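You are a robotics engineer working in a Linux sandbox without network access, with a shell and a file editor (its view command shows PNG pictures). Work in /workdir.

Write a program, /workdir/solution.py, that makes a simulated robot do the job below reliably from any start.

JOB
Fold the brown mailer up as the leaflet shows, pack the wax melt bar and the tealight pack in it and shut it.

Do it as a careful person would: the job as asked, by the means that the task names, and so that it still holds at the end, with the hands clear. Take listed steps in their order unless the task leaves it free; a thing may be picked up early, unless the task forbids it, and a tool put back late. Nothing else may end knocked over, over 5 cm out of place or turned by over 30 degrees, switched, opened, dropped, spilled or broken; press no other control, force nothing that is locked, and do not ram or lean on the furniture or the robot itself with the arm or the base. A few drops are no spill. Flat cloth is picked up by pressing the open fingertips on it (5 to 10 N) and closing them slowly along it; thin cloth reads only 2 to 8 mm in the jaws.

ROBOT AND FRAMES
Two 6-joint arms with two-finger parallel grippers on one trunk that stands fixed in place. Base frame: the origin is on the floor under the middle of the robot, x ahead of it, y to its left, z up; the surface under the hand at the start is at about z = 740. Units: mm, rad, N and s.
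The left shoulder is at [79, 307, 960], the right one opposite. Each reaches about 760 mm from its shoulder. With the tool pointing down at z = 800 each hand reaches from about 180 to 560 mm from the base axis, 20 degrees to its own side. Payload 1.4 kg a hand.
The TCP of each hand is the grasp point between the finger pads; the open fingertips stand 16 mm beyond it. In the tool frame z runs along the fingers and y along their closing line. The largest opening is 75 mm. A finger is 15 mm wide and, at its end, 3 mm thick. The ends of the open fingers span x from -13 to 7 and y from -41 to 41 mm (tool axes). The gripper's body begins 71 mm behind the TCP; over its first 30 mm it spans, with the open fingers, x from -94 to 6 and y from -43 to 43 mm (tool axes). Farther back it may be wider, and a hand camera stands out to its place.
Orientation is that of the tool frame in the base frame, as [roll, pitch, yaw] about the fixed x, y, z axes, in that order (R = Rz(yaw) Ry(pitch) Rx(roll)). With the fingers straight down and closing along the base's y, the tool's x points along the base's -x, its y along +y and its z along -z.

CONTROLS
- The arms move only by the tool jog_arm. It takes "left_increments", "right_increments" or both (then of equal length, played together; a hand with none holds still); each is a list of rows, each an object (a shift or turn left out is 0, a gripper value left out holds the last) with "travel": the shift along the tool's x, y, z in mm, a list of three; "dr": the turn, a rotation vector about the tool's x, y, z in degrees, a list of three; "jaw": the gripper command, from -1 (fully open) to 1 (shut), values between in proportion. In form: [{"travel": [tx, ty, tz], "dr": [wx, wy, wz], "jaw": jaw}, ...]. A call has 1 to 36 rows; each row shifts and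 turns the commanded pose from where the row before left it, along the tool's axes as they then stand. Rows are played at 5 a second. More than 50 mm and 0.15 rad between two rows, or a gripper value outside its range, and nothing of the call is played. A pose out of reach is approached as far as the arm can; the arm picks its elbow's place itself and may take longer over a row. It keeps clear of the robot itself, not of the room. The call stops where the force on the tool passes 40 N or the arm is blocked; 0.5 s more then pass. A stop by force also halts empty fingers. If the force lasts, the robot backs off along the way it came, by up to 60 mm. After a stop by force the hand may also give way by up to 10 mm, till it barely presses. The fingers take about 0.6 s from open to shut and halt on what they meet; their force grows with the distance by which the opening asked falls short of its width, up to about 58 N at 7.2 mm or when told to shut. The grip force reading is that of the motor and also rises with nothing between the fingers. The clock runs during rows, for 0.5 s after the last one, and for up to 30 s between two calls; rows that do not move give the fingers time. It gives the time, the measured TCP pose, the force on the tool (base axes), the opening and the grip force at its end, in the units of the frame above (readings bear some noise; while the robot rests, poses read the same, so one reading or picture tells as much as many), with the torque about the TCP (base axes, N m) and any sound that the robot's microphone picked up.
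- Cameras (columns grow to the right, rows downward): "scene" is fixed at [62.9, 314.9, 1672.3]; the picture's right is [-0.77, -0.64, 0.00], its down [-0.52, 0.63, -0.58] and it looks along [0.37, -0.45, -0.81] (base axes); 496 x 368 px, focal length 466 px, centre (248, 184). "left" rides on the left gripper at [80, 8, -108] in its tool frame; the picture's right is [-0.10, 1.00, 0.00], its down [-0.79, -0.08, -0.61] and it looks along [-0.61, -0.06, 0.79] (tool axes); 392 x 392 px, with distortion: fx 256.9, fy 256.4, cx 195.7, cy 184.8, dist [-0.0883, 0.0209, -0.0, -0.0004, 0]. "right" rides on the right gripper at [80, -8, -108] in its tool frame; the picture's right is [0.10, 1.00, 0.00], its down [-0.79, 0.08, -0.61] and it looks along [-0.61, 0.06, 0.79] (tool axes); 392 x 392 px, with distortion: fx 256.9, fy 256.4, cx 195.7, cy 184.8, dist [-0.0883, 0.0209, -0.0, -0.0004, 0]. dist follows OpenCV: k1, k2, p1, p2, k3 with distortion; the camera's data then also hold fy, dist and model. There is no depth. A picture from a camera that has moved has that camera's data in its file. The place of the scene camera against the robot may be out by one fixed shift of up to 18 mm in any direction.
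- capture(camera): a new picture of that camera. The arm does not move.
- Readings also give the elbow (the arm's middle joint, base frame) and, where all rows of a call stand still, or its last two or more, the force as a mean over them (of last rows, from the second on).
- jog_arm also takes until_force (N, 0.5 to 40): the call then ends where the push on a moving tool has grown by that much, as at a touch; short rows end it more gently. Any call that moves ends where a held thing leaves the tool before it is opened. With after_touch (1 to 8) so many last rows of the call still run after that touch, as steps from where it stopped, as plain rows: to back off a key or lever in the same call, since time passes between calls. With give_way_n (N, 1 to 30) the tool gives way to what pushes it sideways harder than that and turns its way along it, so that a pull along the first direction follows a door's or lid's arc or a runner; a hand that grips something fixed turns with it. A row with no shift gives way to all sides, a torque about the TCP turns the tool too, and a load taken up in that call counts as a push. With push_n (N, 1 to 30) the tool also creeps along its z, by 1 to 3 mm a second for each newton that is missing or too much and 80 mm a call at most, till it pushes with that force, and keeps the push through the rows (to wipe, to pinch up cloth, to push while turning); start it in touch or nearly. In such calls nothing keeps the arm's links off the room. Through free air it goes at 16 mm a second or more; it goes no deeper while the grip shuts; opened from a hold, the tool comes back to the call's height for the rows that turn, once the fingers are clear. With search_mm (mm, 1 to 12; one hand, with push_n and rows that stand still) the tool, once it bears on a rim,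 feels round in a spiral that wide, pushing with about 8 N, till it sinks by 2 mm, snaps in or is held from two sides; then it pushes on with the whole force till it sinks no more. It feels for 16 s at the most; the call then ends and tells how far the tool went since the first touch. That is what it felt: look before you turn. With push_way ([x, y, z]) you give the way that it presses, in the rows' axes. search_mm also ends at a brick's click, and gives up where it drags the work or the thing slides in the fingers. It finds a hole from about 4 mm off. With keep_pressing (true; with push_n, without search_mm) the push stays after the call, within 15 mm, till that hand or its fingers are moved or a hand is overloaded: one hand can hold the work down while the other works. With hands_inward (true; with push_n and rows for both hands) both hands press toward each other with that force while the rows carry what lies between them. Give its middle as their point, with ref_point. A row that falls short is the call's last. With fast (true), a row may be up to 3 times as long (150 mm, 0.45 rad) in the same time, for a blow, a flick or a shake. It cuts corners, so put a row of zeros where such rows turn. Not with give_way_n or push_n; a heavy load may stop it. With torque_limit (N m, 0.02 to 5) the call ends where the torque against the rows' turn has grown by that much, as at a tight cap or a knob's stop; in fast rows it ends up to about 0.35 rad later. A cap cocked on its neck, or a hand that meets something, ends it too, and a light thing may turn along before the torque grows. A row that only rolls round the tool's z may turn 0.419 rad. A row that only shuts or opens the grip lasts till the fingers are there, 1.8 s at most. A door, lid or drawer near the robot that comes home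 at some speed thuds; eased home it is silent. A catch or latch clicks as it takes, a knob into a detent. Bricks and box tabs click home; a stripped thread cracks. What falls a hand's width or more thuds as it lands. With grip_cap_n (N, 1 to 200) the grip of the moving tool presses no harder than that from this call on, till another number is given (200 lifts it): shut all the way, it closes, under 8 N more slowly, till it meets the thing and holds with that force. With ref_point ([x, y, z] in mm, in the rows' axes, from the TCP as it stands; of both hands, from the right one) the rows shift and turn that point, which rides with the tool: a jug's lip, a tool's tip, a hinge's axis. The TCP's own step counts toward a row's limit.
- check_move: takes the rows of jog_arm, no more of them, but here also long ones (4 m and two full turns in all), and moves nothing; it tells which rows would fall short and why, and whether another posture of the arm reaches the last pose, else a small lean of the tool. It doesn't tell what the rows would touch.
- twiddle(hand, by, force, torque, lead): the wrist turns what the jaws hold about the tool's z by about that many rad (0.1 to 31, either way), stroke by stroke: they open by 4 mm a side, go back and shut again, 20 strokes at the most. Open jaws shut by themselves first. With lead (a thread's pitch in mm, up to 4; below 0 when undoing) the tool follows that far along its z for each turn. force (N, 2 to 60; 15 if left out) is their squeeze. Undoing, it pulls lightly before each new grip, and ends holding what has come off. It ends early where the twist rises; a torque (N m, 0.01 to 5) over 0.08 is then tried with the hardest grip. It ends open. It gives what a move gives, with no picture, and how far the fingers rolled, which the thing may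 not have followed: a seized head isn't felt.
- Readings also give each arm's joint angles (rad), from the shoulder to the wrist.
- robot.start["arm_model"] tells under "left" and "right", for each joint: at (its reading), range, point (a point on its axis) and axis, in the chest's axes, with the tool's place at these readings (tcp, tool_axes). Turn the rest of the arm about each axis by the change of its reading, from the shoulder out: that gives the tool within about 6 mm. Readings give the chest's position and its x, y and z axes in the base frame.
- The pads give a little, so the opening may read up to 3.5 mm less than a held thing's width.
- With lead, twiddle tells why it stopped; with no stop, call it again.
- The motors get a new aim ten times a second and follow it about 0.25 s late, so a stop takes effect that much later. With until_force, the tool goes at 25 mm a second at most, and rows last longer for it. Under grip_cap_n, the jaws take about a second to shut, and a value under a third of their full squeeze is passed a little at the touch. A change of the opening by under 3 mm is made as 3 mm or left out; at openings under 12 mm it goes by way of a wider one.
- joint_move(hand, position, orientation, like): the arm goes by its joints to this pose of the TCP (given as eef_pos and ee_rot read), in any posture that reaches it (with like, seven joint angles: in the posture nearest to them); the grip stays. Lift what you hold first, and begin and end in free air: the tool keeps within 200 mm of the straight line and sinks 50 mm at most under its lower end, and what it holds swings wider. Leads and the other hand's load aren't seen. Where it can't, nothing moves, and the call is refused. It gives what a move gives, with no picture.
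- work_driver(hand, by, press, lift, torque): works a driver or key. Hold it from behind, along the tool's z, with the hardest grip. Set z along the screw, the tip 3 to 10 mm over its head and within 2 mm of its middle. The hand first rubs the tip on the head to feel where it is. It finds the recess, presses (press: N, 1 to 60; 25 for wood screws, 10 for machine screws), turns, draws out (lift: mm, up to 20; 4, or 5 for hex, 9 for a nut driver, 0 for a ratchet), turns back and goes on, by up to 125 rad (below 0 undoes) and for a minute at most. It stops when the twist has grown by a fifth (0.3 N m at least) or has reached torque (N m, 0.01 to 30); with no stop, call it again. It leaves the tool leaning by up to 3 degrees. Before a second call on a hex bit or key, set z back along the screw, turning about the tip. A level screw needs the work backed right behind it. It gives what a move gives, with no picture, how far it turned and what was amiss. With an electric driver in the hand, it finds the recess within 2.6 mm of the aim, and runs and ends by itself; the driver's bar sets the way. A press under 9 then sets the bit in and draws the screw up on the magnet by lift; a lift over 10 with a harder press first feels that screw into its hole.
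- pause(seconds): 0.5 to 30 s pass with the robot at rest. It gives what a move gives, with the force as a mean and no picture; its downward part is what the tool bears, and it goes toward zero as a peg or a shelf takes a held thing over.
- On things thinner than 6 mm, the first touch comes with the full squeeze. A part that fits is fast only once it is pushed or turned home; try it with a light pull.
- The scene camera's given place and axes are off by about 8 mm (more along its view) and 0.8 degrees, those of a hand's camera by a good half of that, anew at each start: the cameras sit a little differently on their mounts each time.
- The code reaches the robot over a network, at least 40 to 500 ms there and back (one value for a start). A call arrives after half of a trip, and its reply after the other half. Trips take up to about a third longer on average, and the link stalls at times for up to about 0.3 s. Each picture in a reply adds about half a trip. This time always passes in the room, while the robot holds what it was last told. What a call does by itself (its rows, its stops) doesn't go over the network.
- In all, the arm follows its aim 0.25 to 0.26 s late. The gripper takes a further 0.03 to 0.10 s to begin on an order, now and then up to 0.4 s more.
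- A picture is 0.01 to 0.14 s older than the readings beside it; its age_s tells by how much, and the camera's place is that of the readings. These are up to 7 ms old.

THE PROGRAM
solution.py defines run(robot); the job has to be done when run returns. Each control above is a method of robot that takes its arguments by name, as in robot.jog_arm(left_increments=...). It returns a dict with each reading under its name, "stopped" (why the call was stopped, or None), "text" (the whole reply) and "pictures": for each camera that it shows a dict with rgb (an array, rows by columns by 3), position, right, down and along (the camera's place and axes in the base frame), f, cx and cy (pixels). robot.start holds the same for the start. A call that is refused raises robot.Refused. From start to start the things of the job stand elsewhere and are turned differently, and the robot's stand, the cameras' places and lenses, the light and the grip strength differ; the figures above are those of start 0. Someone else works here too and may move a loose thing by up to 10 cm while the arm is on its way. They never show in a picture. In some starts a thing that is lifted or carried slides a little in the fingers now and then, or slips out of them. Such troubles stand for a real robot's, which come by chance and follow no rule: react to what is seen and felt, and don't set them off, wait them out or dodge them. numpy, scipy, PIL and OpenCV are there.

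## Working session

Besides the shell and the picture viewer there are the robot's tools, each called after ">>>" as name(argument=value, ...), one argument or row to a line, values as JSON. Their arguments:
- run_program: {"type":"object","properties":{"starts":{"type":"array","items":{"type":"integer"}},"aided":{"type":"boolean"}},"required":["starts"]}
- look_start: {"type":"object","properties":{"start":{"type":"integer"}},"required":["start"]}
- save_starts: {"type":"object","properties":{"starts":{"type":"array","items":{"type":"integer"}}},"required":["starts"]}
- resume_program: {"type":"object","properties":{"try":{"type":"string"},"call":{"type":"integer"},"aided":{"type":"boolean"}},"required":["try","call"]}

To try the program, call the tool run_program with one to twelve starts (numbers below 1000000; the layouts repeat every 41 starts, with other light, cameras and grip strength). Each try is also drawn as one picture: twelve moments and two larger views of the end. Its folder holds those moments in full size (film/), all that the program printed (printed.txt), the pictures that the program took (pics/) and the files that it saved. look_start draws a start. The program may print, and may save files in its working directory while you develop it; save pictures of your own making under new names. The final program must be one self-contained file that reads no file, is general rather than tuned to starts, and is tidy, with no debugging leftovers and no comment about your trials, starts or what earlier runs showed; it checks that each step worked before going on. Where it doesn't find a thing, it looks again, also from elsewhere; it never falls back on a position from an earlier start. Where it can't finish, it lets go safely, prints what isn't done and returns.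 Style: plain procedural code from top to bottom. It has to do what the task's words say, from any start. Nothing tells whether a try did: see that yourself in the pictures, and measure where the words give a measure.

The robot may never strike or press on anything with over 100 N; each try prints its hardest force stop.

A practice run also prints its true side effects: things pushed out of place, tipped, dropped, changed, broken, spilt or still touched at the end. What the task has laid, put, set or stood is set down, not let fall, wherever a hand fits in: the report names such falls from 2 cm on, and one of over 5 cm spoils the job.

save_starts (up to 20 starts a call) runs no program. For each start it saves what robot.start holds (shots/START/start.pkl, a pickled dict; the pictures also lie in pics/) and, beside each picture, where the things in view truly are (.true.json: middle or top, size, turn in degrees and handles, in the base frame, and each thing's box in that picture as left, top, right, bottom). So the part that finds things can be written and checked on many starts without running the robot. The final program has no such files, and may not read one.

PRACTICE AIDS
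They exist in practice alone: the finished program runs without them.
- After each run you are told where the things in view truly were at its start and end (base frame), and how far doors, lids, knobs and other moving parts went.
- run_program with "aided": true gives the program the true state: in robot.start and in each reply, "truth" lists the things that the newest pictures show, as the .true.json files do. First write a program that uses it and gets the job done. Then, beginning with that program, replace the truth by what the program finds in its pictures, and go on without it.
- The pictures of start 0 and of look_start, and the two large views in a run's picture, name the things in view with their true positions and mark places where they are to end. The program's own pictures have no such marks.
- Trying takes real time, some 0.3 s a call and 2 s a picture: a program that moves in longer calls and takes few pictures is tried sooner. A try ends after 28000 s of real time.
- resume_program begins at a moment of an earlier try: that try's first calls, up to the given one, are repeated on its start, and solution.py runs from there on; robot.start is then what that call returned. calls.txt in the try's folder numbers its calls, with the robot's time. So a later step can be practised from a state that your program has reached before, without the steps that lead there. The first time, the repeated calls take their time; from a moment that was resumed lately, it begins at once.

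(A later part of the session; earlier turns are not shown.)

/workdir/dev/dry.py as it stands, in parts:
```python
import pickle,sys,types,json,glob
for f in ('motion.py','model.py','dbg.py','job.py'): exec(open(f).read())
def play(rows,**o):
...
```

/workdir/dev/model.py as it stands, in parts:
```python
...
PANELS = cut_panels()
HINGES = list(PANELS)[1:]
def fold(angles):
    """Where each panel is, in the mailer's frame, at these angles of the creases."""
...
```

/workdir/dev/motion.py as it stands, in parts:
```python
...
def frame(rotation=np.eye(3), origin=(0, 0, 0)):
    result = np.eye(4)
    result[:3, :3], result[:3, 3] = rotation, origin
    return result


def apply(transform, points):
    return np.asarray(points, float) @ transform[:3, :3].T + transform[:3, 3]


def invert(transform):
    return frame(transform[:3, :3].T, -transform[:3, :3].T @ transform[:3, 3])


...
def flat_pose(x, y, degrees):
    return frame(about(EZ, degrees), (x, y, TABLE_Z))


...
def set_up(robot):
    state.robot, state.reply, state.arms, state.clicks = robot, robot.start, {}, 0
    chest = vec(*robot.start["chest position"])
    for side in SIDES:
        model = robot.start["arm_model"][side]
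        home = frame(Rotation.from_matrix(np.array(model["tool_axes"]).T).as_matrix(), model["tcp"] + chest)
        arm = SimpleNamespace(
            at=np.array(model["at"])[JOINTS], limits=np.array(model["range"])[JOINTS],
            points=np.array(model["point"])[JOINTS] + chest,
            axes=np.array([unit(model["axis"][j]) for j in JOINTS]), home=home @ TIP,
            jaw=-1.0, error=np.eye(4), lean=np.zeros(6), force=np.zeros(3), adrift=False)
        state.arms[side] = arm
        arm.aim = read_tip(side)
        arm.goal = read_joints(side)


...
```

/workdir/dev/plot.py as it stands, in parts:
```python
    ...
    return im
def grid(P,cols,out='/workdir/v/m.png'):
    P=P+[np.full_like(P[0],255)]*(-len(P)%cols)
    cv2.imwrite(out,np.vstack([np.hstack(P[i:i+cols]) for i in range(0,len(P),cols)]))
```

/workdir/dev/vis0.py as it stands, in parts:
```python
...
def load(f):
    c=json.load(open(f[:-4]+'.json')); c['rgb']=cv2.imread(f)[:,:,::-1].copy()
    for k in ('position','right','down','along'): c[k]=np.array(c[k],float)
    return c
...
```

>>> run_program(
  starts=[35,1,8],
  aided=true,
)

```text
start 35: the program ran to its end; ended at 672 s after 372 calls; force stops 0; side effects: order box flap is still touched; picture: runs/086_start35/film.png
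truly, at the start (base frame, mm): brown mailer middle [486.0, 11.0, 741.0], turned -92.0 degrees; wax melt bar middle [470.0, 294.0, 749.0], turned -107.0 degrees; brown mailer inside top [490.0, 10.0, 743.0], turned -92.0 degrees; tealight pack middle [482.0, -339.0, 749.0], turned -95.0 degrees; brown mailer left front ear middle [407.0, 120.0, 741.0], turned to -0.0 degrees (shut 90.0, open 0.0); brown mailer front wall middle [403.0, 13.0, 741.0], turned to 0.0 degrees (shut 90.0, open 0.0); brown mailer left outer wall middle [489.0, 130.0, 741.0], turned to -0.0 degrees (shut 90.0, open 0.0); brown mailer left wall top middle [490.0, 165.0, 741.0], turned to -0.0 degrees (shut 90.0, open 0.0); brown mailer left inner wall middle [491.0, 199.0, 741.0], turned to -0.0 degrees (shut 90.0, open 0.0); brown mailer right front ear middle [401.0, -95.0, 741.0], turned to -0.0 degrees (shut 90.0, open 0.0); brown mailer left back ear middle [570.0, 116.0, 741.0], turned to 0.0 degrees (shut 90.0, open 0.0); brown mailer back wall middle [569.0, 8.0, 741.0], turned to -0.0 degrees (shut 90.0, open 0.0); brown mailer right outer wall middle [482.0, -109.0, 741.0], turned to -0.0 degrees (shut 90.0, open 0.0); brown mailer right wall top middle [481.0, -144.0, 741.0], turned to -0.0 degrees (shut 90.0, open 0.0); brown mailer right back ear middle [564.0, -99.0, 741.0], turned to 0.0 degrees (shut 90.0, open 0.0); brown mailer right inner wall middle [480.0, -178.0, 741.0], turned to -0.0 degrees (shut 90.0, open 0.0)
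truly, at the end (base frame, mm): brown mailer middle [294.0, -47.0, 741.0], turned -96.0 degrees; wax melt bar middle [284.0, -41.0, 770.0], turned -103.0 degrees; brown mailer inside top [298.0, -47.0, 743.0], turned -96.0 degrees; tealight pack middle [296.0, -39.0, 752.0], turned -97.0 degrees; brown mailer tuck flap middle [292.0, -49.0, 908.0], turned to 78.5 degrees (shut 90.0, open 0.0); brown mailer lid middle [328.0, -52.0, 859.0], turned to 2.4 degrees (shut 90.0, open 0.0); brown mailer left lid wing middle [319.0, 39.0, 856.0], turned to 57.7 degrees (shut 90.0, open 0.0); brown mailer right lid wing middle [301.0, -140.0, 854.0], turned to 53.7 degrees (shut 90.0, open 0.0); brown mailer front wall middle [240.0, -41.0, 766.0], turned to 89.5 degrees (shut 90.0, open 0.0); brown mailer right wall top middle [278.0, -131.0, 803.0], turned to 86.0 degrees (shut 90.0, open 0.0); brown mailer left wall top middle [296.0, 38.0, 805.0], turned to 90.8 degrees (shut 90.0, open 0.0); brown mailer back wall middle [341.0, -52.0, 778.0], turned to 90.9 degrees (shut 90.0, open 0.0); brown mailer right inner wall middle [282.0, -128.0, 773.0], turned to 93.3 degrees (shut 90.0, open 0.0); brown mailer left inner wall middle [299.0, 34.0, 774.0], turned to 88.6 degrees (shut 90.0, open 0.0); brown mailer right outer wall middle [281.0, -135.0, 772.0], turned to 89.6 degrees (shut 90.0, open 0.0); brown mailer left outer wall middle [300.0, 41.0, 774.0], turned to 89.6 degrees (shut 90.0, open 0.0)
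truly, parts that move: brown mailer left front ear turns from 90 (shut) to 0 (open) degrees: -0 at the start, -23.5 to 144.5 on the way, 89.5 at the end; brown mailer front wall turns from 90 (shut) to 0 (open) degrees: 0 at the start, 0 to 145 on the way, 89.5 at the end; brown mailer left outer wall turns from 90 (shut) to 0 (open) degrees: -0 at the start, -0 to 91.8 on the way, 89.6 at the end; brown mailer left wall top turns from 90 (shut) to 0 (open) degrees: -0 at the start, -0.1 to 97.4 on the way, 90.8 at the end; brown mailer left inner wall turns from 90 (shut) to 0 (open) degrees: -0 at the start, -0.1 to 111.7 on the way, 88.6 at the end; brown mailer right front ear turns from 90 (shut) to 0 (open) degrees: -0 at the start, -23.5 to 150.2 on the way, 89.5 at the end; brown mailer left back ear turns from 90 (shut) to 0 (open) degrees: 0 at the start, -2.8 to 138.9 on the way, 89.5 at the end; brown mailer back wall turns from 90 (shut) to 0 (open) degrees: -0 at the start, -0 to 105.1 on the way, 90.9 at the end
_mailer 199
  look [403 -88 y3] 
  look [401 -13 y-56] back=52 front=84
  look [401 -13 y-56] 
fold_right_ears 234
  look [419 -21 y-89] front=80
  peak [420 -21 y-89] rfe=150
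  look [420 -21 y-89] rfe=88
  peak [420 -21 y-88] back=44 rbe=137
  look [420 -21 y-88] rbe=80
change_hands 271
  look [420 -21 y-89] 
fold_left_ears 289
  look [427 -15 y-85] front=75
  peak [428 -15 y-85] lfe=144
  look [428 -15 y-85] lfe=85
  peak [429 -16 y-85] back=48 lbe=139
  look [429 -16 y-85] lbe=81
raise_left_side 329
  tipped [429 -21 y-85 t6] ro=6
  look [433 -21 y-87] lo=47 ro=1
  look [432 -20 y-85] front=86
square_back_wall 354
IK right miss 1 lean 30 [0.34, 1.17, 0.42, 1.26, 1.5, 0.3]
IK right miss 1 lean 21 [0.35, 1.24, 0.42, 1.35, 1.5, 0.3]
  look [432 -20 y-85 t5] 
IK right miss 1 lean 18 [0.36, 1.26, 0.42, 1.38, 1.5, 0.3]
IK right miss 0 lean 10 [0.37, 1.34, 0.42, 1.44, 1.5, 0.3]
IK right miss 0 lean 10 [0.37, 1.34, 0.42, 1.44, 1.5, 0.3]
IK right miss 0 lean 10 [0.37, 1.34, 0.42, 1.44, 1.5, 0.3]
  look [429 -23 y-82] back=93 lo=45 rbe=90
IK left miss 0 lean 7 [0.18, 1.34, 0.42, 1.36, 0.73, -0.12]
  lid back [438 -14 y-90] lbe=88 llw=-5 lid=-55 rbe=82
  look [442 -13 y-88] back=87
roll_left_side 397
  rolled [441 -14 y-87] lfe=90 li=54 llw=-2 lo=90 lt=97
SOUND heard: click
  seated 16 -1 [441 -11 y-86] li=99 lt=81
raise_right_side 451
  look [437 -13 y-87 t1] front=88 lid=-29 rbe=80
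  tipped [437 -9 y-88 t7] 
  look [438 -12 y-87] lbe=90 rbe=83 ro=46
roll_right_side 476
  rolled [439 -12 y-87] rbe=90 ri=54 ro=90 rt=99
SOUND heard: click
  seated 12 -1 [439 -13 y-87] ri=100 rt=80
  look [441 -14 y-87] back=89
pack_tealights 522
  look [441 -14 y-87] 
  look [441 -14 y-87] 
  down [441 -14 y-87] 
  look [441 -14 y-87] 
pack_wax 551
  look [441 -14 y-87] 
  look [454 -33 y-101] lid=-26
  down [465 -40 y-96] lid=-31
  look [465 -40 y-96] flap=56
crease_wings 594
IK left miss 2 lean 11 [0.03, 1.38, 0.42, 1.5, 0.17, -1.35]
  look [465 -40 y-96] 
  wing [465 -40 y-96] llw=111 rlw=46
  wing [465 -40 y-96] llw=54 rlw=109
  wing [465 -40 y-96] llw=58 rlw=60
  look [414 -43 y-88] lid=-27 rlw=56
fold_wings 629
  in [392 -62 y-96 t3] back=91 llw=61 lid=-19
  clamped [389 -64 y-98] llw=58 lid=-22
  look [377 -66 y-103] 
shut_lid 642
IK left miss 0 lean 9 [0.18, 0.96, 0.84, 1.5, 0.52, -1.41]
  look [377 -66 y-103] 
  lid up [377 -66 y-103] flap=90 lid=13
  tucked [344 -55 y-103] flap=145 li=89 llw=56 lt=91 lid=20 ri=93 rlw=54 rt=86
  look [294 -47 y-96 t7] flap=78 llw=58 lid=2

start 1: the program ran to its end; ended at 377 s after 215 calls; force stops 0; side effects: none; picture: runs/086_start1/film.png
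truly, at the start (base frame, mm): brown mailer middle [310.0, -194.0, 741.0], turned -85.0 degrees; wax melt bar middle [412.0, 173.0, 749.0], turned -110.0 degrees; brown mailer inside top [314.0, -194.0, 743.0], turned -85.0 degrees; tealight pack middle [425.0, -410.0, 749.0], turned -106.0 degrees; brown mailer right wall top middle [323.0, -348.0, 741.0], turned to -0.0 degrees (shut 90.0, open 0.0); brown mailer right outer wall middle [320.0, -314.0, 741.0], turned to -0.0 degrees (shut 90.0, open 0.0); brown mailer right inner wall middle [325.0, -382.0, 741.0], turned to -0.0 degrees (shut 90.0, open 0.0); brown mailer right back ear middle [400.0, -295.0, 741.0], turned to 0.0 degrees (shut 90.0, open 0.0); brown mailer right front ear middle [238.0, -308.0, 741.0], turned to -0.0 degrees (shut 90.0, open 0.0); brown mailer right lid wing middle [482.0, -281.0, 741.0], turned to 0.0 degrees (shut 90.0, open 0.0); brown mailer back wall middle [393.0, -188.0, 741.0], turned to -0.0 degrees (shut 90.0, open 0.0); brown mailer front wall middle [228.0, -201.0, 741.0], turned to 0.0 degrees (shut 90.0, open 0.0); lavender pane middle [553.0, 370.0, 807.0], turned -90.0 degrees; brown mailer lid middle [474.0, -181.0, 741.0], turned to -0.0 degrees (shut 90.0, open 0.0); heather pane middle [553.0, 495.0, 807.0], turned -90.0 degrees; brown mailer left back ear middle [383.0, -80.0, 741.0], turned to 0.0 degrees (shut 90.0, open 0.0)
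truly, at the end (base frame, mm): brown mailer middle [429.0, -122.0, 780.0], turned -97.0 degrees; wax melt bar middle [412.0, 172.0, 749.0], turned -110.0 degrees; brown mailer inside top [432.0, -123.0, 778.0], turned -97.0 degrees; tealight pack middle [518.0, -397.0, 749.0], turned -98.0 degrees; brown mailer right back ear middle [482.0, -218.0, 764.0], turned to 79.8 degrees (shut 90.0, open 0.0); brown mailer right front ear middle [420.0, -209.0, 826.0], turned to 84.1 degrees (shut 90.0, open 0.0); brown mailer right outer wall middle [414.0, -241.0, 780.0], turned to 0.1 degrees (shut 90.0, open 0.0); brown mailer right lid wing middle [563.0, -239.0, 743.0], turned to 1.1 degrees (shut 90.0, open 0.0); brown mailer left wall top middle [479.0, 9.0, 811.0], turned to -0.3 degrees (shut 90.0, open 0.0); brown mailer left inner wall middle [500.0, 31.0, 827.0], turned to -0.4 degrees (shut 90.0, open 0.0); brown mailer back wall middle [495.0, -130.0, 742.0], turned to 47.7 degrees (shut 90.0, open 0.0); brown mailer right wall top middle [410.0, -276.0, 780.0], turned to -0.1 degrees (shut 90.0, open 0.0); brown mailer left outer wall middle [458.0, -14.0, 794.0], turned to 44.5 degrees (shut 90.0, open 0.0); brown mailer lid middle [575.0, -140.0, 742.0], turned to 0.3 degrees (shut 90.0, open 0.0); brown mailer left front ear middle [441.0, -36.0, 825.0], turned to 84.2 degrees (shut 90.0, open 0.0); brown mailer right inner wall middle [406.0, -310.0, 781.0], turned to 0.1 degrees (shut 90.0, open 0.0)
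truly, parts that move: brown mailer right wall top turns from 90 (shut) to 0 (open) degrees: -0 at the start, -0.2 to -0 on the way, -0.1 at the end; brown mailer right outer wall turns from 90 (shut) to 0 (open) degrees: -0 at the start, -0 to 7.6 on the way, 0.1 at the end; brown mailer right inner wall turns from 90 (shut) to 0 (open) degrees: -0 at the start, -0 to 0.2 on the way, 0.1 at the end; brown mailer right back ear turns from 90 (shut) to 0 (open) degrees: 0 at the start, -2.3 to 141.2 on the way, 79.8 at the end; brown mailer right front ear turns from 90 (shut) to 0 (open) degrees: -0 at the start, -14 to 144.2 on the way, 84.1 at the end; brown mailer right lid wing turns from 90 (shut) to 0 (open) degrees: 0 at the start, 0 to 1.2 on the way, 1.1 at the end; brown mailer back wall turns from 90 (shut) to 0 (open) degrees: -0 at the start, -0 to 104.9 on the way, 47.7 at the end; brown mailer front wall turns from 90 (shut) to 0 (open) degrees: 0 at the start, 0 to 141.6 on the way, 83.9 at the end
survey 0
  look [310 -194 y-85] 
bring_blank 2
   stroke [36.9 63.5] 50 [-51.8  26.1] [194.6  21.8] [-2.7 -5. ] [ 3.6 19.9]
  look [330 -181 y-76] 
   stroke [15.7 37.8] 50 [-51.6  45.3] [162.6 -27.2] [-1.6 -3.5] [12.9  4.5]
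  look [366 -179 y-43] 
   stroke [-5.8  1.8] 50 [-42.4 237.8] [ 51.5 -86.1] [-12.1 -20.3] [2.1 0.5]
  look [409 -177 y-9] 
   stroke [-19.  -18.2] 16 [-23.9 233.5] [ 54.4 -82.9] [ 0.1 -5.7] [-6.1  2.4]
  look [411 -189 y5] 
lift_lid 47
  look [411 -189 y5] 
  look [411 -189 y5] back=6
crease_flap 84
  peak [410 -198 y4 t6] flap=107
  look [410 -198 y4] flap=59
start_front_crease 115
IK left miss 0 lean 6 [0.77, 1.1, 0.42, 1.31, 1.4, 0.89]
  look [408 -195 y3 t6] front=36
raise_front_wall 145
  peak [409 -195 y3] front=142 lfe=-14 rfe=-14
  look [408 -194 y3 t8] front=83 lfe=-1 rfe=-1
raise_back_wall 175
  look [408 -195 y3] front=81
  peak [408 -195 y3] back=105 lid=-2
  look [408 -195 y3] back=55
turn_mailer 209
  look [408 -195 y3] 
  look [408 -123 y-64] back=49 front=83
  look [408 -123 y-64] 
fold_right_ears 243
  look [420 -123 y-92] front=80
  peak [420 -123 y-92] rfe=144
  look [420 -123 y-92] rfe=84
  peak [420 -123 y-92] back=42 rbe=141
  look [420 -123 y-92] rbe=83
change_hands 280
  look [420 -123 y-92] 
fold_left_ears 298
  look [420 -123 y-92] 
  peak [421 -125 y-93] lfe=144
  look [421 -125 y-93] lfe=84
  peak [423 -126 y-94] back=45 lbe=139
  look [423 -126 y-94] lbe=82
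raise_left_side 339
  tipped [420 -131 y-94 t7] ro=7
  look [417 -129 y-95] front=83 lo=46 ro=1
  look [415 -126 y-94] 
square_back_wall 363
IK right miss 5 lean 20 [0.11, 1.17, 0.42, 1.5, 1.51, 0.29]
IK right miss 17 lean 20 [0.17, 1.26, 0.42, 1.5, 1.61, 0.27]
  look [434 -128 y-94 t47] back=48
IK right miss 9 lean 12 [0.14, 1.28, 0.42, 1.5, 1.52, 0.13]
IK right miss 24 lean 16 [0.18, 1.37, 0.42, 1.5, 1.6, 0.26]
TROUBLE the right hand missed the back ear

start 8: the program ran to its end; ended at 288 s after 179 calls; force stops 0; side effects: order box front is still touched; picture: runs/086_start8/film.png
truly, at the start (base frame, mm): brown mailer middle [450.0, 124.0, 741.0], turned -66.0 degrees; wax melt bar middle [454.0, 403.0, 749.0], turned -87.0 degrees; brown mailer inside top [454.0, 125.0, 743.0], turned -66.0 degrees; tealight pack middle [427.0, -265.0, 749.0], turned -88.0 degrees; brown mailer right front ear middle [419.0, -8.0, 741.0], turned to -0.0 degrees (shut 90.0, open 0.0); brown mailer front wall middle [375.0, 90.0, 741.0], turned to 0.0 degrees (shut 90.0, open 0.0); brown mailer right outer wall middle [499.0, 14.0, 741.0], turned to -0.0 degrees (shut 90.0, open 0.0); brown mailer right wall top middle [513.0, -18.0, 741.0], turned to -0.0 degrees (shut 90.0, open 0.0); brown mailer left front ear middle [332.0, 189.0, 741.0], turned to -0.0 degrees (shut 90.0, open 0.0); brown mailer right inner wall middle [527.0, -49.0, 741.0], turned to -0.0 degrees (shut 90.0, open 0.0); brown mailer left outer wall middle [402.0, 233.0, 741.0], turned to -0.0 degrees (shut 90.0, open 0.0); brown mailer right back ear middle [568.0, 58.0, 741.0], turned to 0.0 degrees (shut 90.0, open 0.0); brown mailer left inner wall middle [374.0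, 296.0, 741.0], turned to -0.0 degrees (shut 90.0, open 0.0); brown mailer back wall middle [526.0, 157.0, 741.0], turned to -0.0 degrees (shut 90.0, open 0.0); brown mailer left wall top middle [387.0, 265.0, 741.0], turned to -0.0 degrees (shut 90.0, open 0.0); brown mailer left back ear middle [481.0, 255.0, 741.0], turned to 0.0 degrees (shut 90.0, open 0.0)
truly, at the end (base frame, mm): brown mailer middle [422.0, 67.0, 742.0], turned -89.0 degrees; wax melt bar middle [454.0, 403.0, 749.0], turned -87.0 degrees; brown mailer inside top [426.0, 67.0, 743.0], turned -89.0 degrees; tealight pack middle [427.0, -265.0, 749.0], turned -88.0 degrees; brown mailer right front ear middle [381.0, -24.0, 777.0], turned to 75.4 degrees (shut 90.0, open 0.0); brown mailer front wall middle [359.0, 66.0, 771.0], turned to 69.3 degrees (shut 90.0, open 0.0); brown mailer right outer wall middle [423.0, -53.0, 742.0], turned to 0.7 degrees (shut 90.0, open 0.0); brown mailer right wall top middle [423.0, -88.0, 742.0], turned to 0.0 degrees (shut 90.0, open 0.0); brown mailer left inner wall middle [420.0, 256.0, 743.0], turned to -0.1 degrees (shut 90.0, open 0.0); brown mailer right back ear middle [480.0, -21.0, 778.0], turned to 79.9 degrees (shut 90.0, open 0.0); brown mailer left wall top middle [420.0, 222.0, 742.0], turned to -0.1 degrees (shut 90.0, open 0.0); brown mailer left front ear middle [380.0, 153.0, 778.0], turned to 86.9 degrees (shut 90.0, open 0.0); brown mailer right inner wall middle [424.0, -122.0, 743.0], turned to -0.0 degrees (shut 90.0, open 0.0); brown mailer left outer wall middle [421.0, 187.0, 742.0], turned to 0.8 degrees (shut 90.0, open 0.0); brown mailer back wall middle [496.0, 68.0, 763.0], turned to 43.6 degrees (shut 90.0, open 0.0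); brown mailer left back ear middle [494.0, 175.0, 762.0], turned to 0.1 degrees (shut 90.0, open 0.0)
truly, parts that move: brown mailer right front ear turns from 90 (shut) to 0 (open) degrees: -0 at the start, -6.1 to 129.4 on the way, 75.4 at the end; brown mailer front wall turns from 90 (shut) to 0 (open) degrees: 0 at the start, 0 to 137.8 on the way, 69.3 at the end; brown mailer right outer wall turns from 90 (shut) to 0 (open) degrees: -0 at the start, -0 to 1.2 on the way, 0.7 at the end; brown mailer right wall top turns from 90 (shut) to 0 (open) degrees: -0 at the start, -0 to -0 on the way, 0 at the end; brown mailer left front ear turns from 90 (shut) to 0 (open) degrees: -0 at the start, -6.1 to 148 on the way, 86.9 at the end; brown mailer right inner wall turns from 90 (shut) to 0 (open) degrees: -0 at the start, -0 to -0 on the way, -0 at the end; brown mailer left outer wall turns from 90 (shut) to 0 (open) degrees: -0 at the start, -0 to 1 on the way, 0.8 at the end; brown mailer right back ear turns from 90 (shut) to 0 (open) degrees: 0 at the start, -0.2 to 137 on the way, 79.9 at the end
survey 0
  look [450 124 y-66] 
bring_blank 3
   stroke [-118.4 -108.7] 50 [-53.9 138.8] [ 49.4 -83.7] [12.1 -8.9] [ 4.3 12.7]
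  look [366 7 y-30] 
   stroke [ 6.7 -5.8] 45 [ -3.3 246.2] [ 53.5 -82.8] [ 4.5 -6.5] [-1.3 -0.8]
  look [414 4 y6] 
lift_lid 23
  look [414 4 y6] 
  look [414 3 y6] back=7
crease_flap 55
  peak [414 3 y5 t7] flap=114
  look [413 1 y5] flap=64
start_front_crease 84
  look [413 3 y4 t8] front=34
raise_front_wall 112
  peak [413 2 y4] front=138 lfe=-6 rfe=-6
  look [413 3 y4 t9] back=9 front=81 lfe=-1 rfe=-1
raise_back_wall 138
  look [413 2 y4] front=75
  peak [413 2 y4] back=103
  look [413 1 y4] back=53
turn_mailer 169
  look [413 1 y4] 
  look [426 69 y-65] back=48
  look [426 69 y-65] 
fold_right_ears 198
  look [418 67 y-88] front=68
  peak [418 67 y-89] rfe=129
  look [418 67 y-89] rfe=75
  peak [418 67 y-89] back=44 rbe=137
  look [418 67 y-89] rbe=80
change_hands 233
  look [418 67 y-89] 
fold_left_ears 249
  look [421 68 y-89 t1] 
  peak [421 67 y-89] lfe=148
  look [421 67 y-89] lfe=87
  peak [422 67 y-89] 
  look [422 67 y-89] 
TROUBLE the left back ear does not stay in
```

```bash
cd /workdir/dev; cat > pv.py <<'E'
import pickle,sys,glob
for f in ('motion.py','model.py'): exec(open('/workdir/dev/'+f).read())
np.set_printoptions(precision=1,suppress=True,linewidth=200)
def load_log(run):
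    L,start=pickle.load(open(glob.glob('/workdir/runs/%s*/log.pkl'%run)[0],'rb'))
    for e in L:
        for p in e['pics'].values(): p['rgb']=cv2.imdecode(p['rgb'],1)
        t=e['seen']['brown mailer']; e['box']=flat_pose(*t['centre'][:2],t['yaw']); e['tilt']=t['tilt']
        e['angles']={h:e['seen'][h]['now'] if h in e['seen'] else 0. for h in HINGES}
    return L,start
def cam_pose(c):
    return frame(Rotation.from_matrix(np.array([c['right'],c['down'],c['along']]).T).as_matrix(),c['position'])
def proj(c,T,P):
    q=apply(invert(T),P); z=np.maximum(q[...,2],1e-3); x=q[...,0]/z; y=q[...,1]/z
    if 'dist' in c:
        k1,k2,p1,p2,k3=c['dist']; r2=np.minimum(x*x+y*y,2.0); d=1+k1*r2+k2*r2*r2+k3*r2**3
        x,y=x*d+2*p1*x*y+p2*(r2+2*x*x),y*d+p1*(r2+2*y*y)+2*p2*x*y
    return np.stack([c['f']*x+c['cx'],c.get('fy',c['f'])*y+c['cy']],-1),q[...,2]
def overlay(c,T,box,angles,s=1,col=(0,255,0),im=None):
    if im is None: im=cv2.resize(c['rgb'][:,:,::-1],None,fx=s,fy=s,interpolation=cv2.INTER_CUBIC)
    P=fold(angles)
    for n,(par,o) in PANELS.items():
        W=apply(box@P[n],o)
        for a,b in zip(W,np.roll(W,-1,0)):
            k=int(np.linalg.norm(b-a)/5)+2
            uv,z=proj(c,T,np.linspace(a,b,k))
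            for (u,v),d in zip(uv,z):
                if d>20: cv2.circle(im,(int((u+.5)*s),int((v+.5)*s)),0 if s<2 else 1,col,-1)
    return im
def sheet(ims,cols,out='/workdir/v/m.png'):
    h=max(i.shape[0] for i in ims);w=max(i.shape[1] for i in ims)
    M=np.zeros((h*((len(ims)+cols-1)//cols),w*cols,3),np.uint8)
    for k,im in enumerate(ims): M[k//cols*h:k//cols*h+im.shape[0],k%cols*w:k%cols*w+im.shape[1]]=im
    cv2.imwrite(out,M)
def label(im,t):
    im=np.ascontiguousarray(im); cv2.putText(im,t,(3,13),0,0.45,(0,0,0),3);cv2.putText(im,t,(3,13),0,0.45,(255,255,255),1); return im
E
cat > t1.py <<'E'
exec(open('pv.py').read())
L,st=load_log('086_start35')
print([(k,e['step']) for k,e in enumerate(L)])
print({k:(v if k!='rgb' else v.shape) for k,v in L[0]['pics']['left'].items()})
ims=[]
for k in range(4,16):
    e=L[k]
    for c in ('left','right'):
        p=e['pics'][c]; ims.append(label(cv2.resize(overlay(p,cam_pose(p),e['box'],e['angles'])[::-1,::-1],None,fx=.66,fy=.66,interpolation=cv2.INTER_AREA),'%d %s'%(k,c)))
sheet(ims,6)
E
python3 t1.py
```

```text
[(0, 'survey'), (1, 'bring_blank'), (2, 'bring_blank'), (3, 'bring_blank'), (4, 'lift_lid'), (5, 'lift_lid'), (6, 'crease_flap'), (7, 'start_front_crease'), (8, 'raise_front_wall'), (9, 'raise_back_wall'), (10, 'raise_back_wall'), (11, 'turn_mailer'), (12, 'turn_mailer'), (13, 'turn_mailer'), (14, 'fold_right_ears'), (15, 'fold_right_ears'), (16, 'fold_right_ears'), (17, 'change_hands'), (18, 'fold_left_ears'), (19, 'fold_left_ears'), (20, 'fold_left_ears'), (21, 'raise_left_side'), (22, 'raise_left_side'), (23, 'square_back_wall'), (24, 'square_back_wall'), (25, 'square_back_wall'), (26, 'raise_right_side'), (27, 'raise_right_side'), (28, 'roll_right_side'), (29, 'pack_tealights'), (30, 'pack_tealights'), (31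, 'pack_tealights'), (32, 'pack_wax'), (33, 'pack_wax'), (34, 'pack_wax'), (35, 'crease_wings'), (36, 'crease_wings'), (37, 'fold_wings'), (38, 'shut_lid'), (39, 'shut_lid')]
{'position': array([ 242.2,  158.8, 1081.8]), 'right': array([0.1, 1. , 0. ]), 'down': array([ 0.8, -0.1,  0.6]), 'along': array([ 0.6, -0.1, -0.8]), 'f': 256.9, 'cx': 195.7, 'cy': 184.8, 'fy': 256.4, 'dist': array([-0.1,  0. , -0. , -0. ,  0. ]), 'model': 'radial', 'age_s': 0.032, 'rgb': (392, 392, 3)}
```

View /workdir/v/m.png

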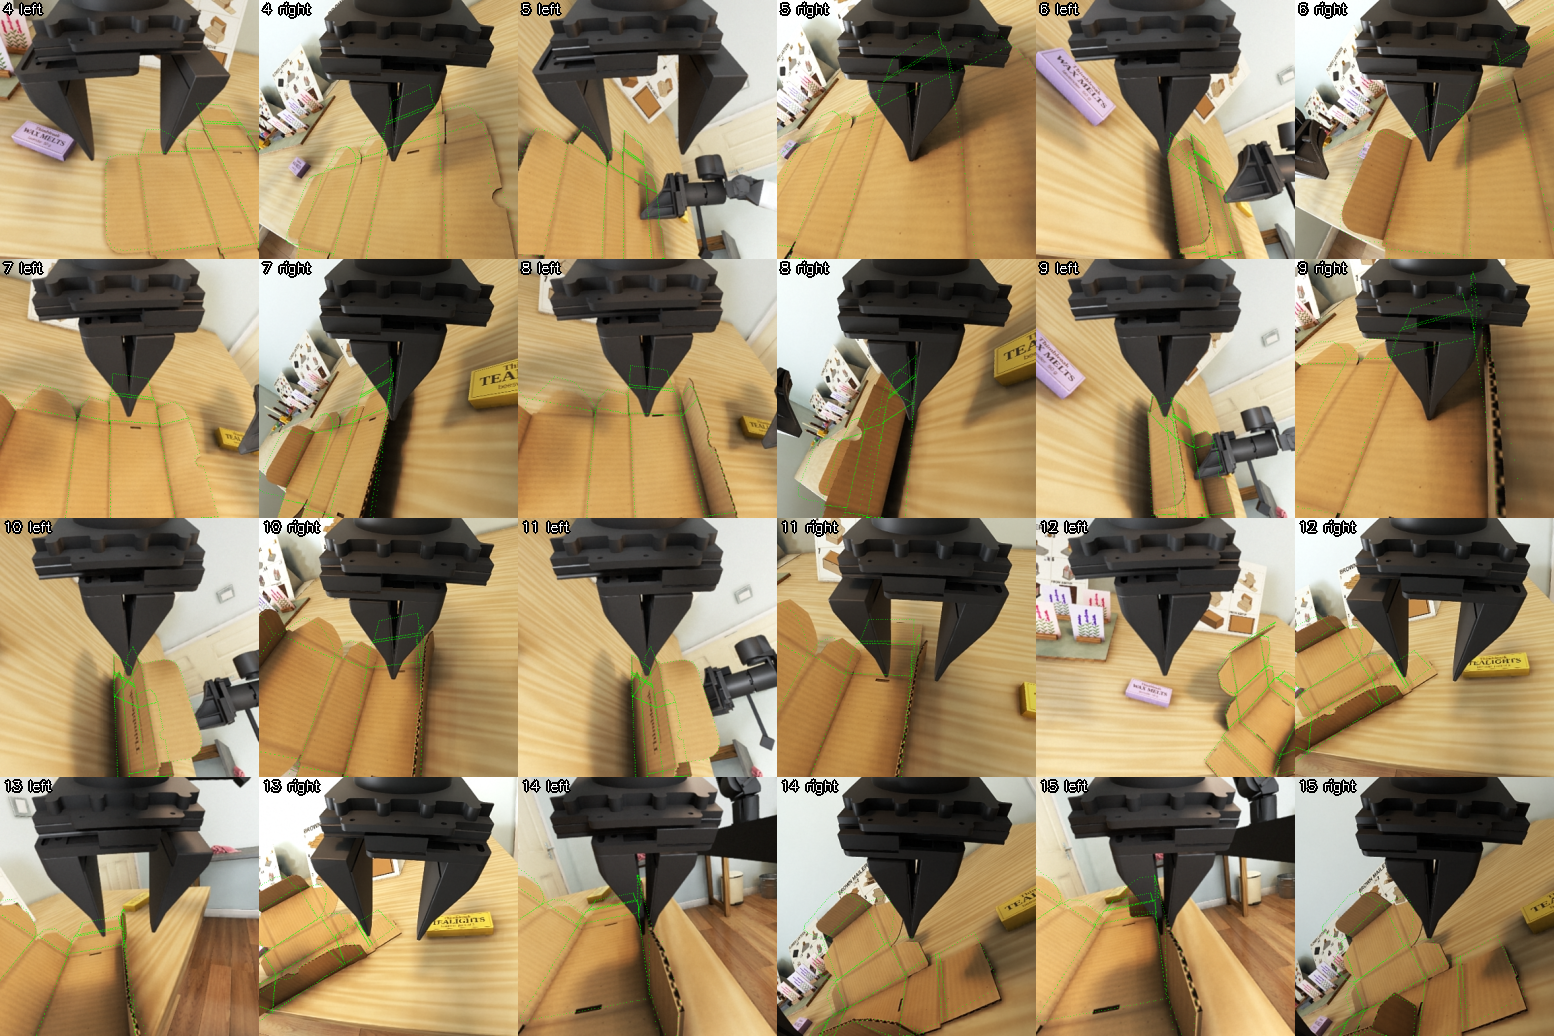

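```bash
cd /workdir/dev; cat > t1.py <<'E'
exec(open('pv.py').read())
ims=[]
for run,ks in (('086_start1',((4,'right'),(16,'right'),(22,'left'),(22,'scene'))),('086_start8',((3,'right'),(15,'right'),(18,'left'),(15,'scene'))),('086_start35',((25,'left'),(28,'right'),(35,'left'),(28,'scene')))):
    L,st=load_log(run)
    for k,c in ks:
        e=L[k]; p=e['pics'][c]; im=overlay(p,cam_pose(p),e['box'],e['angles'])
        ims.append(label(im[::-1,::-1] if c!='scene' else im[:,52:444],'%d %s'%(k,c)))
sheet(ims,4)
E
python3 t1.py
```

```text
(no output)
```

View /workdir/v/m.png

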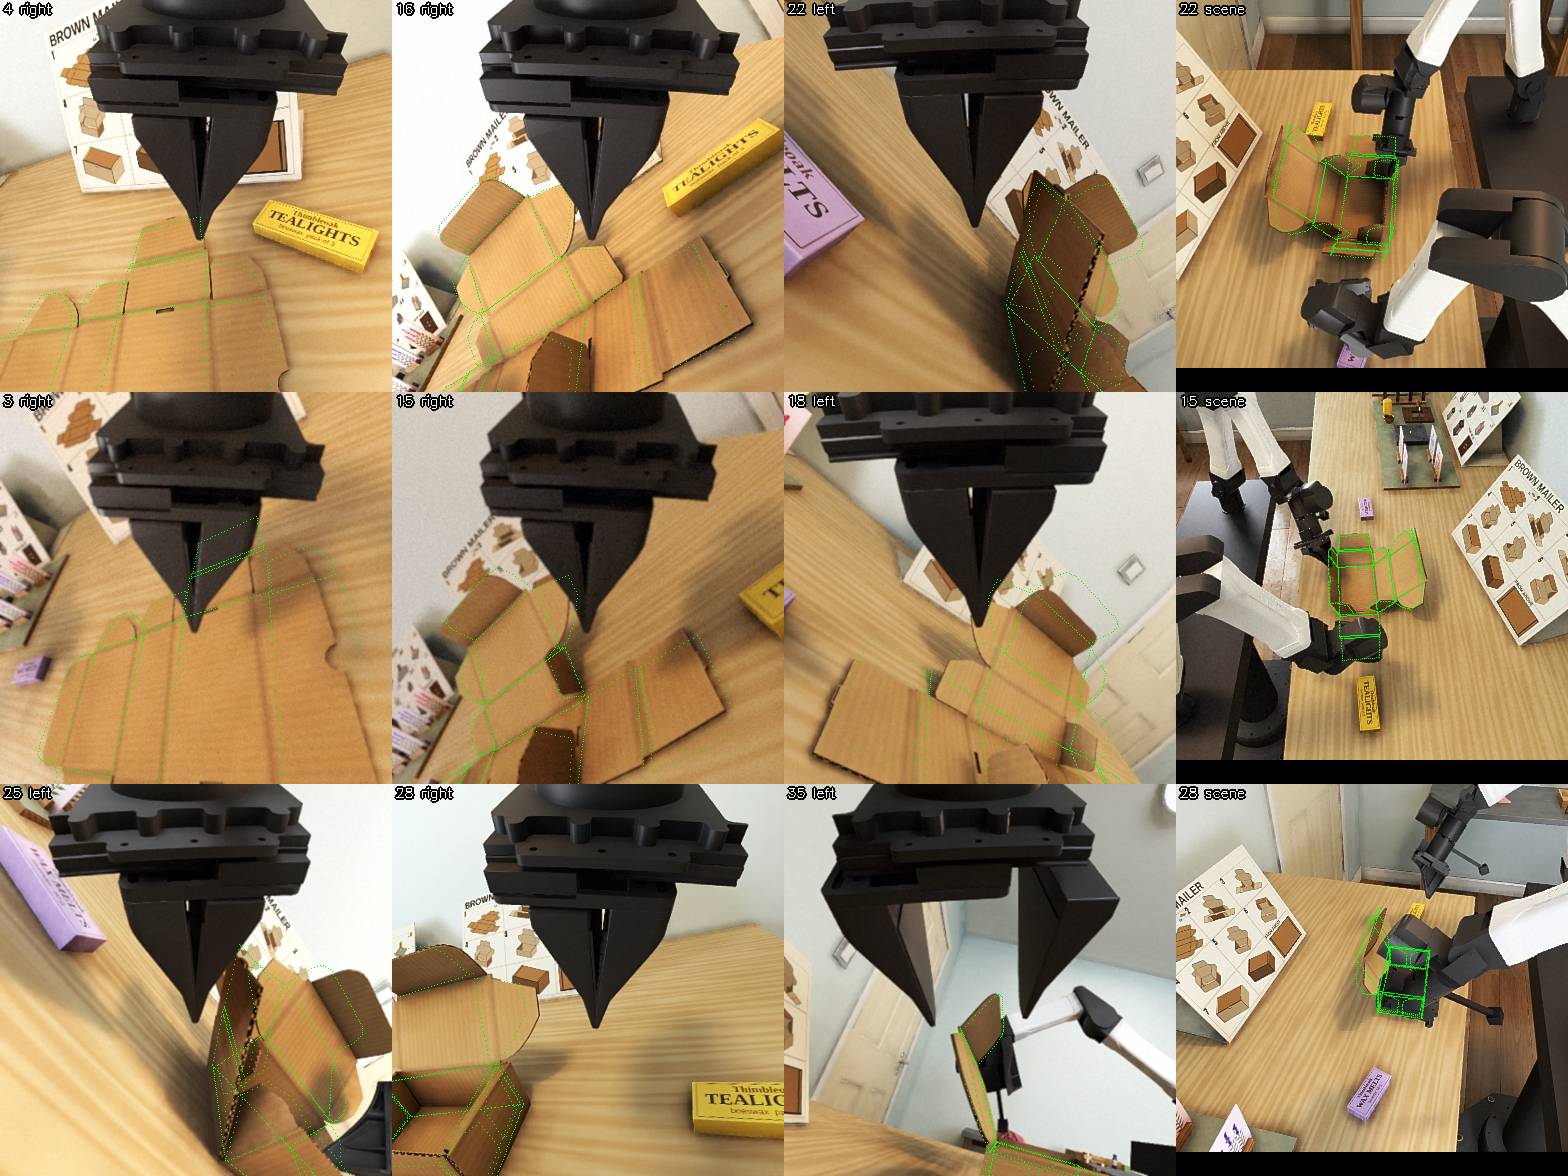

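```bash
cd /workdir/dev; cat > t1.py <<'E'
exec(open('pv.py').read())
ims=[]
for run,ks in (('086_start1',((4,'right'),(16,'right'),(22,'left'))),('086_start8',((3,'right'),(15,'right'),(15,'scene'))),('086_start35',((25,'left'),(28,'right')))):
    L,st=load_log(run)
    for k,c in ks:
        e=L[k]; p=e['pics'][c]; g=np.log(cv2.GaussianBlur(p['rgb'].astype(np.float32),(0,0),0.8)+4)
        for f,lo,hi in ((g[...,0]-g[...,1],0.05,0.55),(g[...,0]-g[...,1]-0.45*(g[...,1]-g[...,2]),-.2,0.25)):
            im=cv2.applyColorMap(np.clip((f-lo)/(hi-lo)*255,0,255).astype(np.uint8),cv2.COLORMAP_TURBO)
            ims.append(label(cv2.resize(im[::-1,::-1] if c!='scene' else im[:,52:444],None,fx=.75,fy=.75,interpolation=cv2.INTER_AREA),'%d %s'%(k,c)))
sheet(ims,4)
E
python3 t1.py
```

```text
(no output)
```

View /workdir/v/m.png

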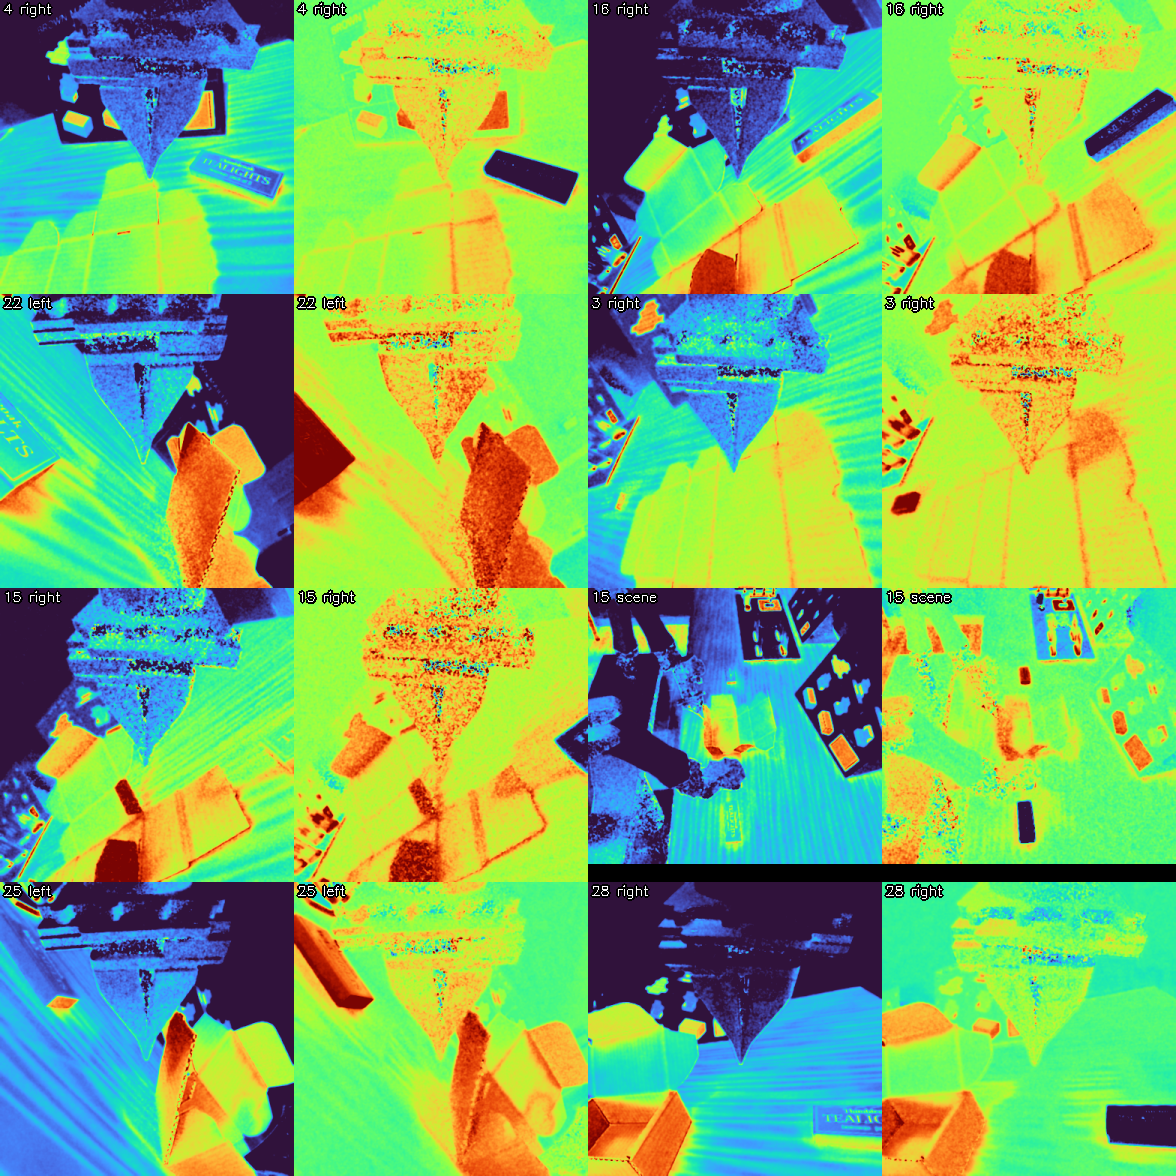

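```bash
cd /workdir/dev; cat >> pv.py <<'E'
def silhouette(c,T,box,angles):
    m=np.zeros(c['rgb'].shape[:2],np.uint8); P=fold(angles)
    for n,(par,o) in PANELS.items():
        W=apply(box@P[n],o); W=np.concatenate([np.linspace(a,b,6)[:-1] for a,b in zip(W,np.roll(W,-1,0))])
        uv,z=proj(c,T,W)
        if z.min()>10: cv2.fillPoly(m,[uv.round().astype(np.int32)],1)
    return m
def rays(c,T):
    h,w=c['rgb'].shape[:2]; uv=np.stack(np.meshgrid(np.arange(w),np.arange(h)),-1).astype(np.float32)
    K=np.array([[c['f'],0,c['cx']],[0,c.get('fy',c['f']),c['cy']],[0,0,1]])
    xy=cv2.undistortPoints(uv.reshape(-1,1,2),K,np.array(c.get('dist',np.zeros(5)))).reshape(h,w,2)
    return np.dstack([xy,np.ones((h,w))])@T[:3,:3].T
E
cat > t1.py <<'E'
exec(open('pv.py').read())
ims=[]
for run in ('086_start1','086_start8','086_start35'):
  L,st=load_log(run)
  for c in ('left','right','scene'):
    A=np.zeros((2,300,300,3),np.float32)
    for e in L[:22]:
        p=e['pics'][c]; T=cam_pose(p); m=silhouette(p,T,e['box'],e['angles']); k=np.ones((31,31) if c!='scene' else (11,11),np.uint8)
        d=rays(p,T); t=(740-T[2,3])/np.minimum(d[...,2],-1e-3); X=T[:3,3]+d*t[...,None]
        tab=(X[...,0]>330)&(X[...,0]<600)&(abs(X[...,1])<400)&(cv2.dilate(m,k)==0); card=cv2.erode(m,k)>0
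        g=cv2.GaussianBlur(p['rgb'].astype(np.float32),(0,0),0.8); l=np.log(g+4)
        for j,f in enumerate(((l[...,0]-l[...,1])/0.7,(l[...,0]-l[...,1]-0.4*(l[...,1]-l[...,2])+.2)/0.5)):
          for ch,sel in ((2,card),(1,tab)):
            A[j,:,:,ch]+=np.histogram2d(1-f[sel],g[...,1][sel],300,((0,1),(0,300)))[0]
    for j in (0,): ims.append(label((np.log1p(A[j])/np.log1p(A[j].max())*255).astype(np.uint8),run+c))
sheet(ims,3)
E
python3 t1.py
```

```text
(no output)
```

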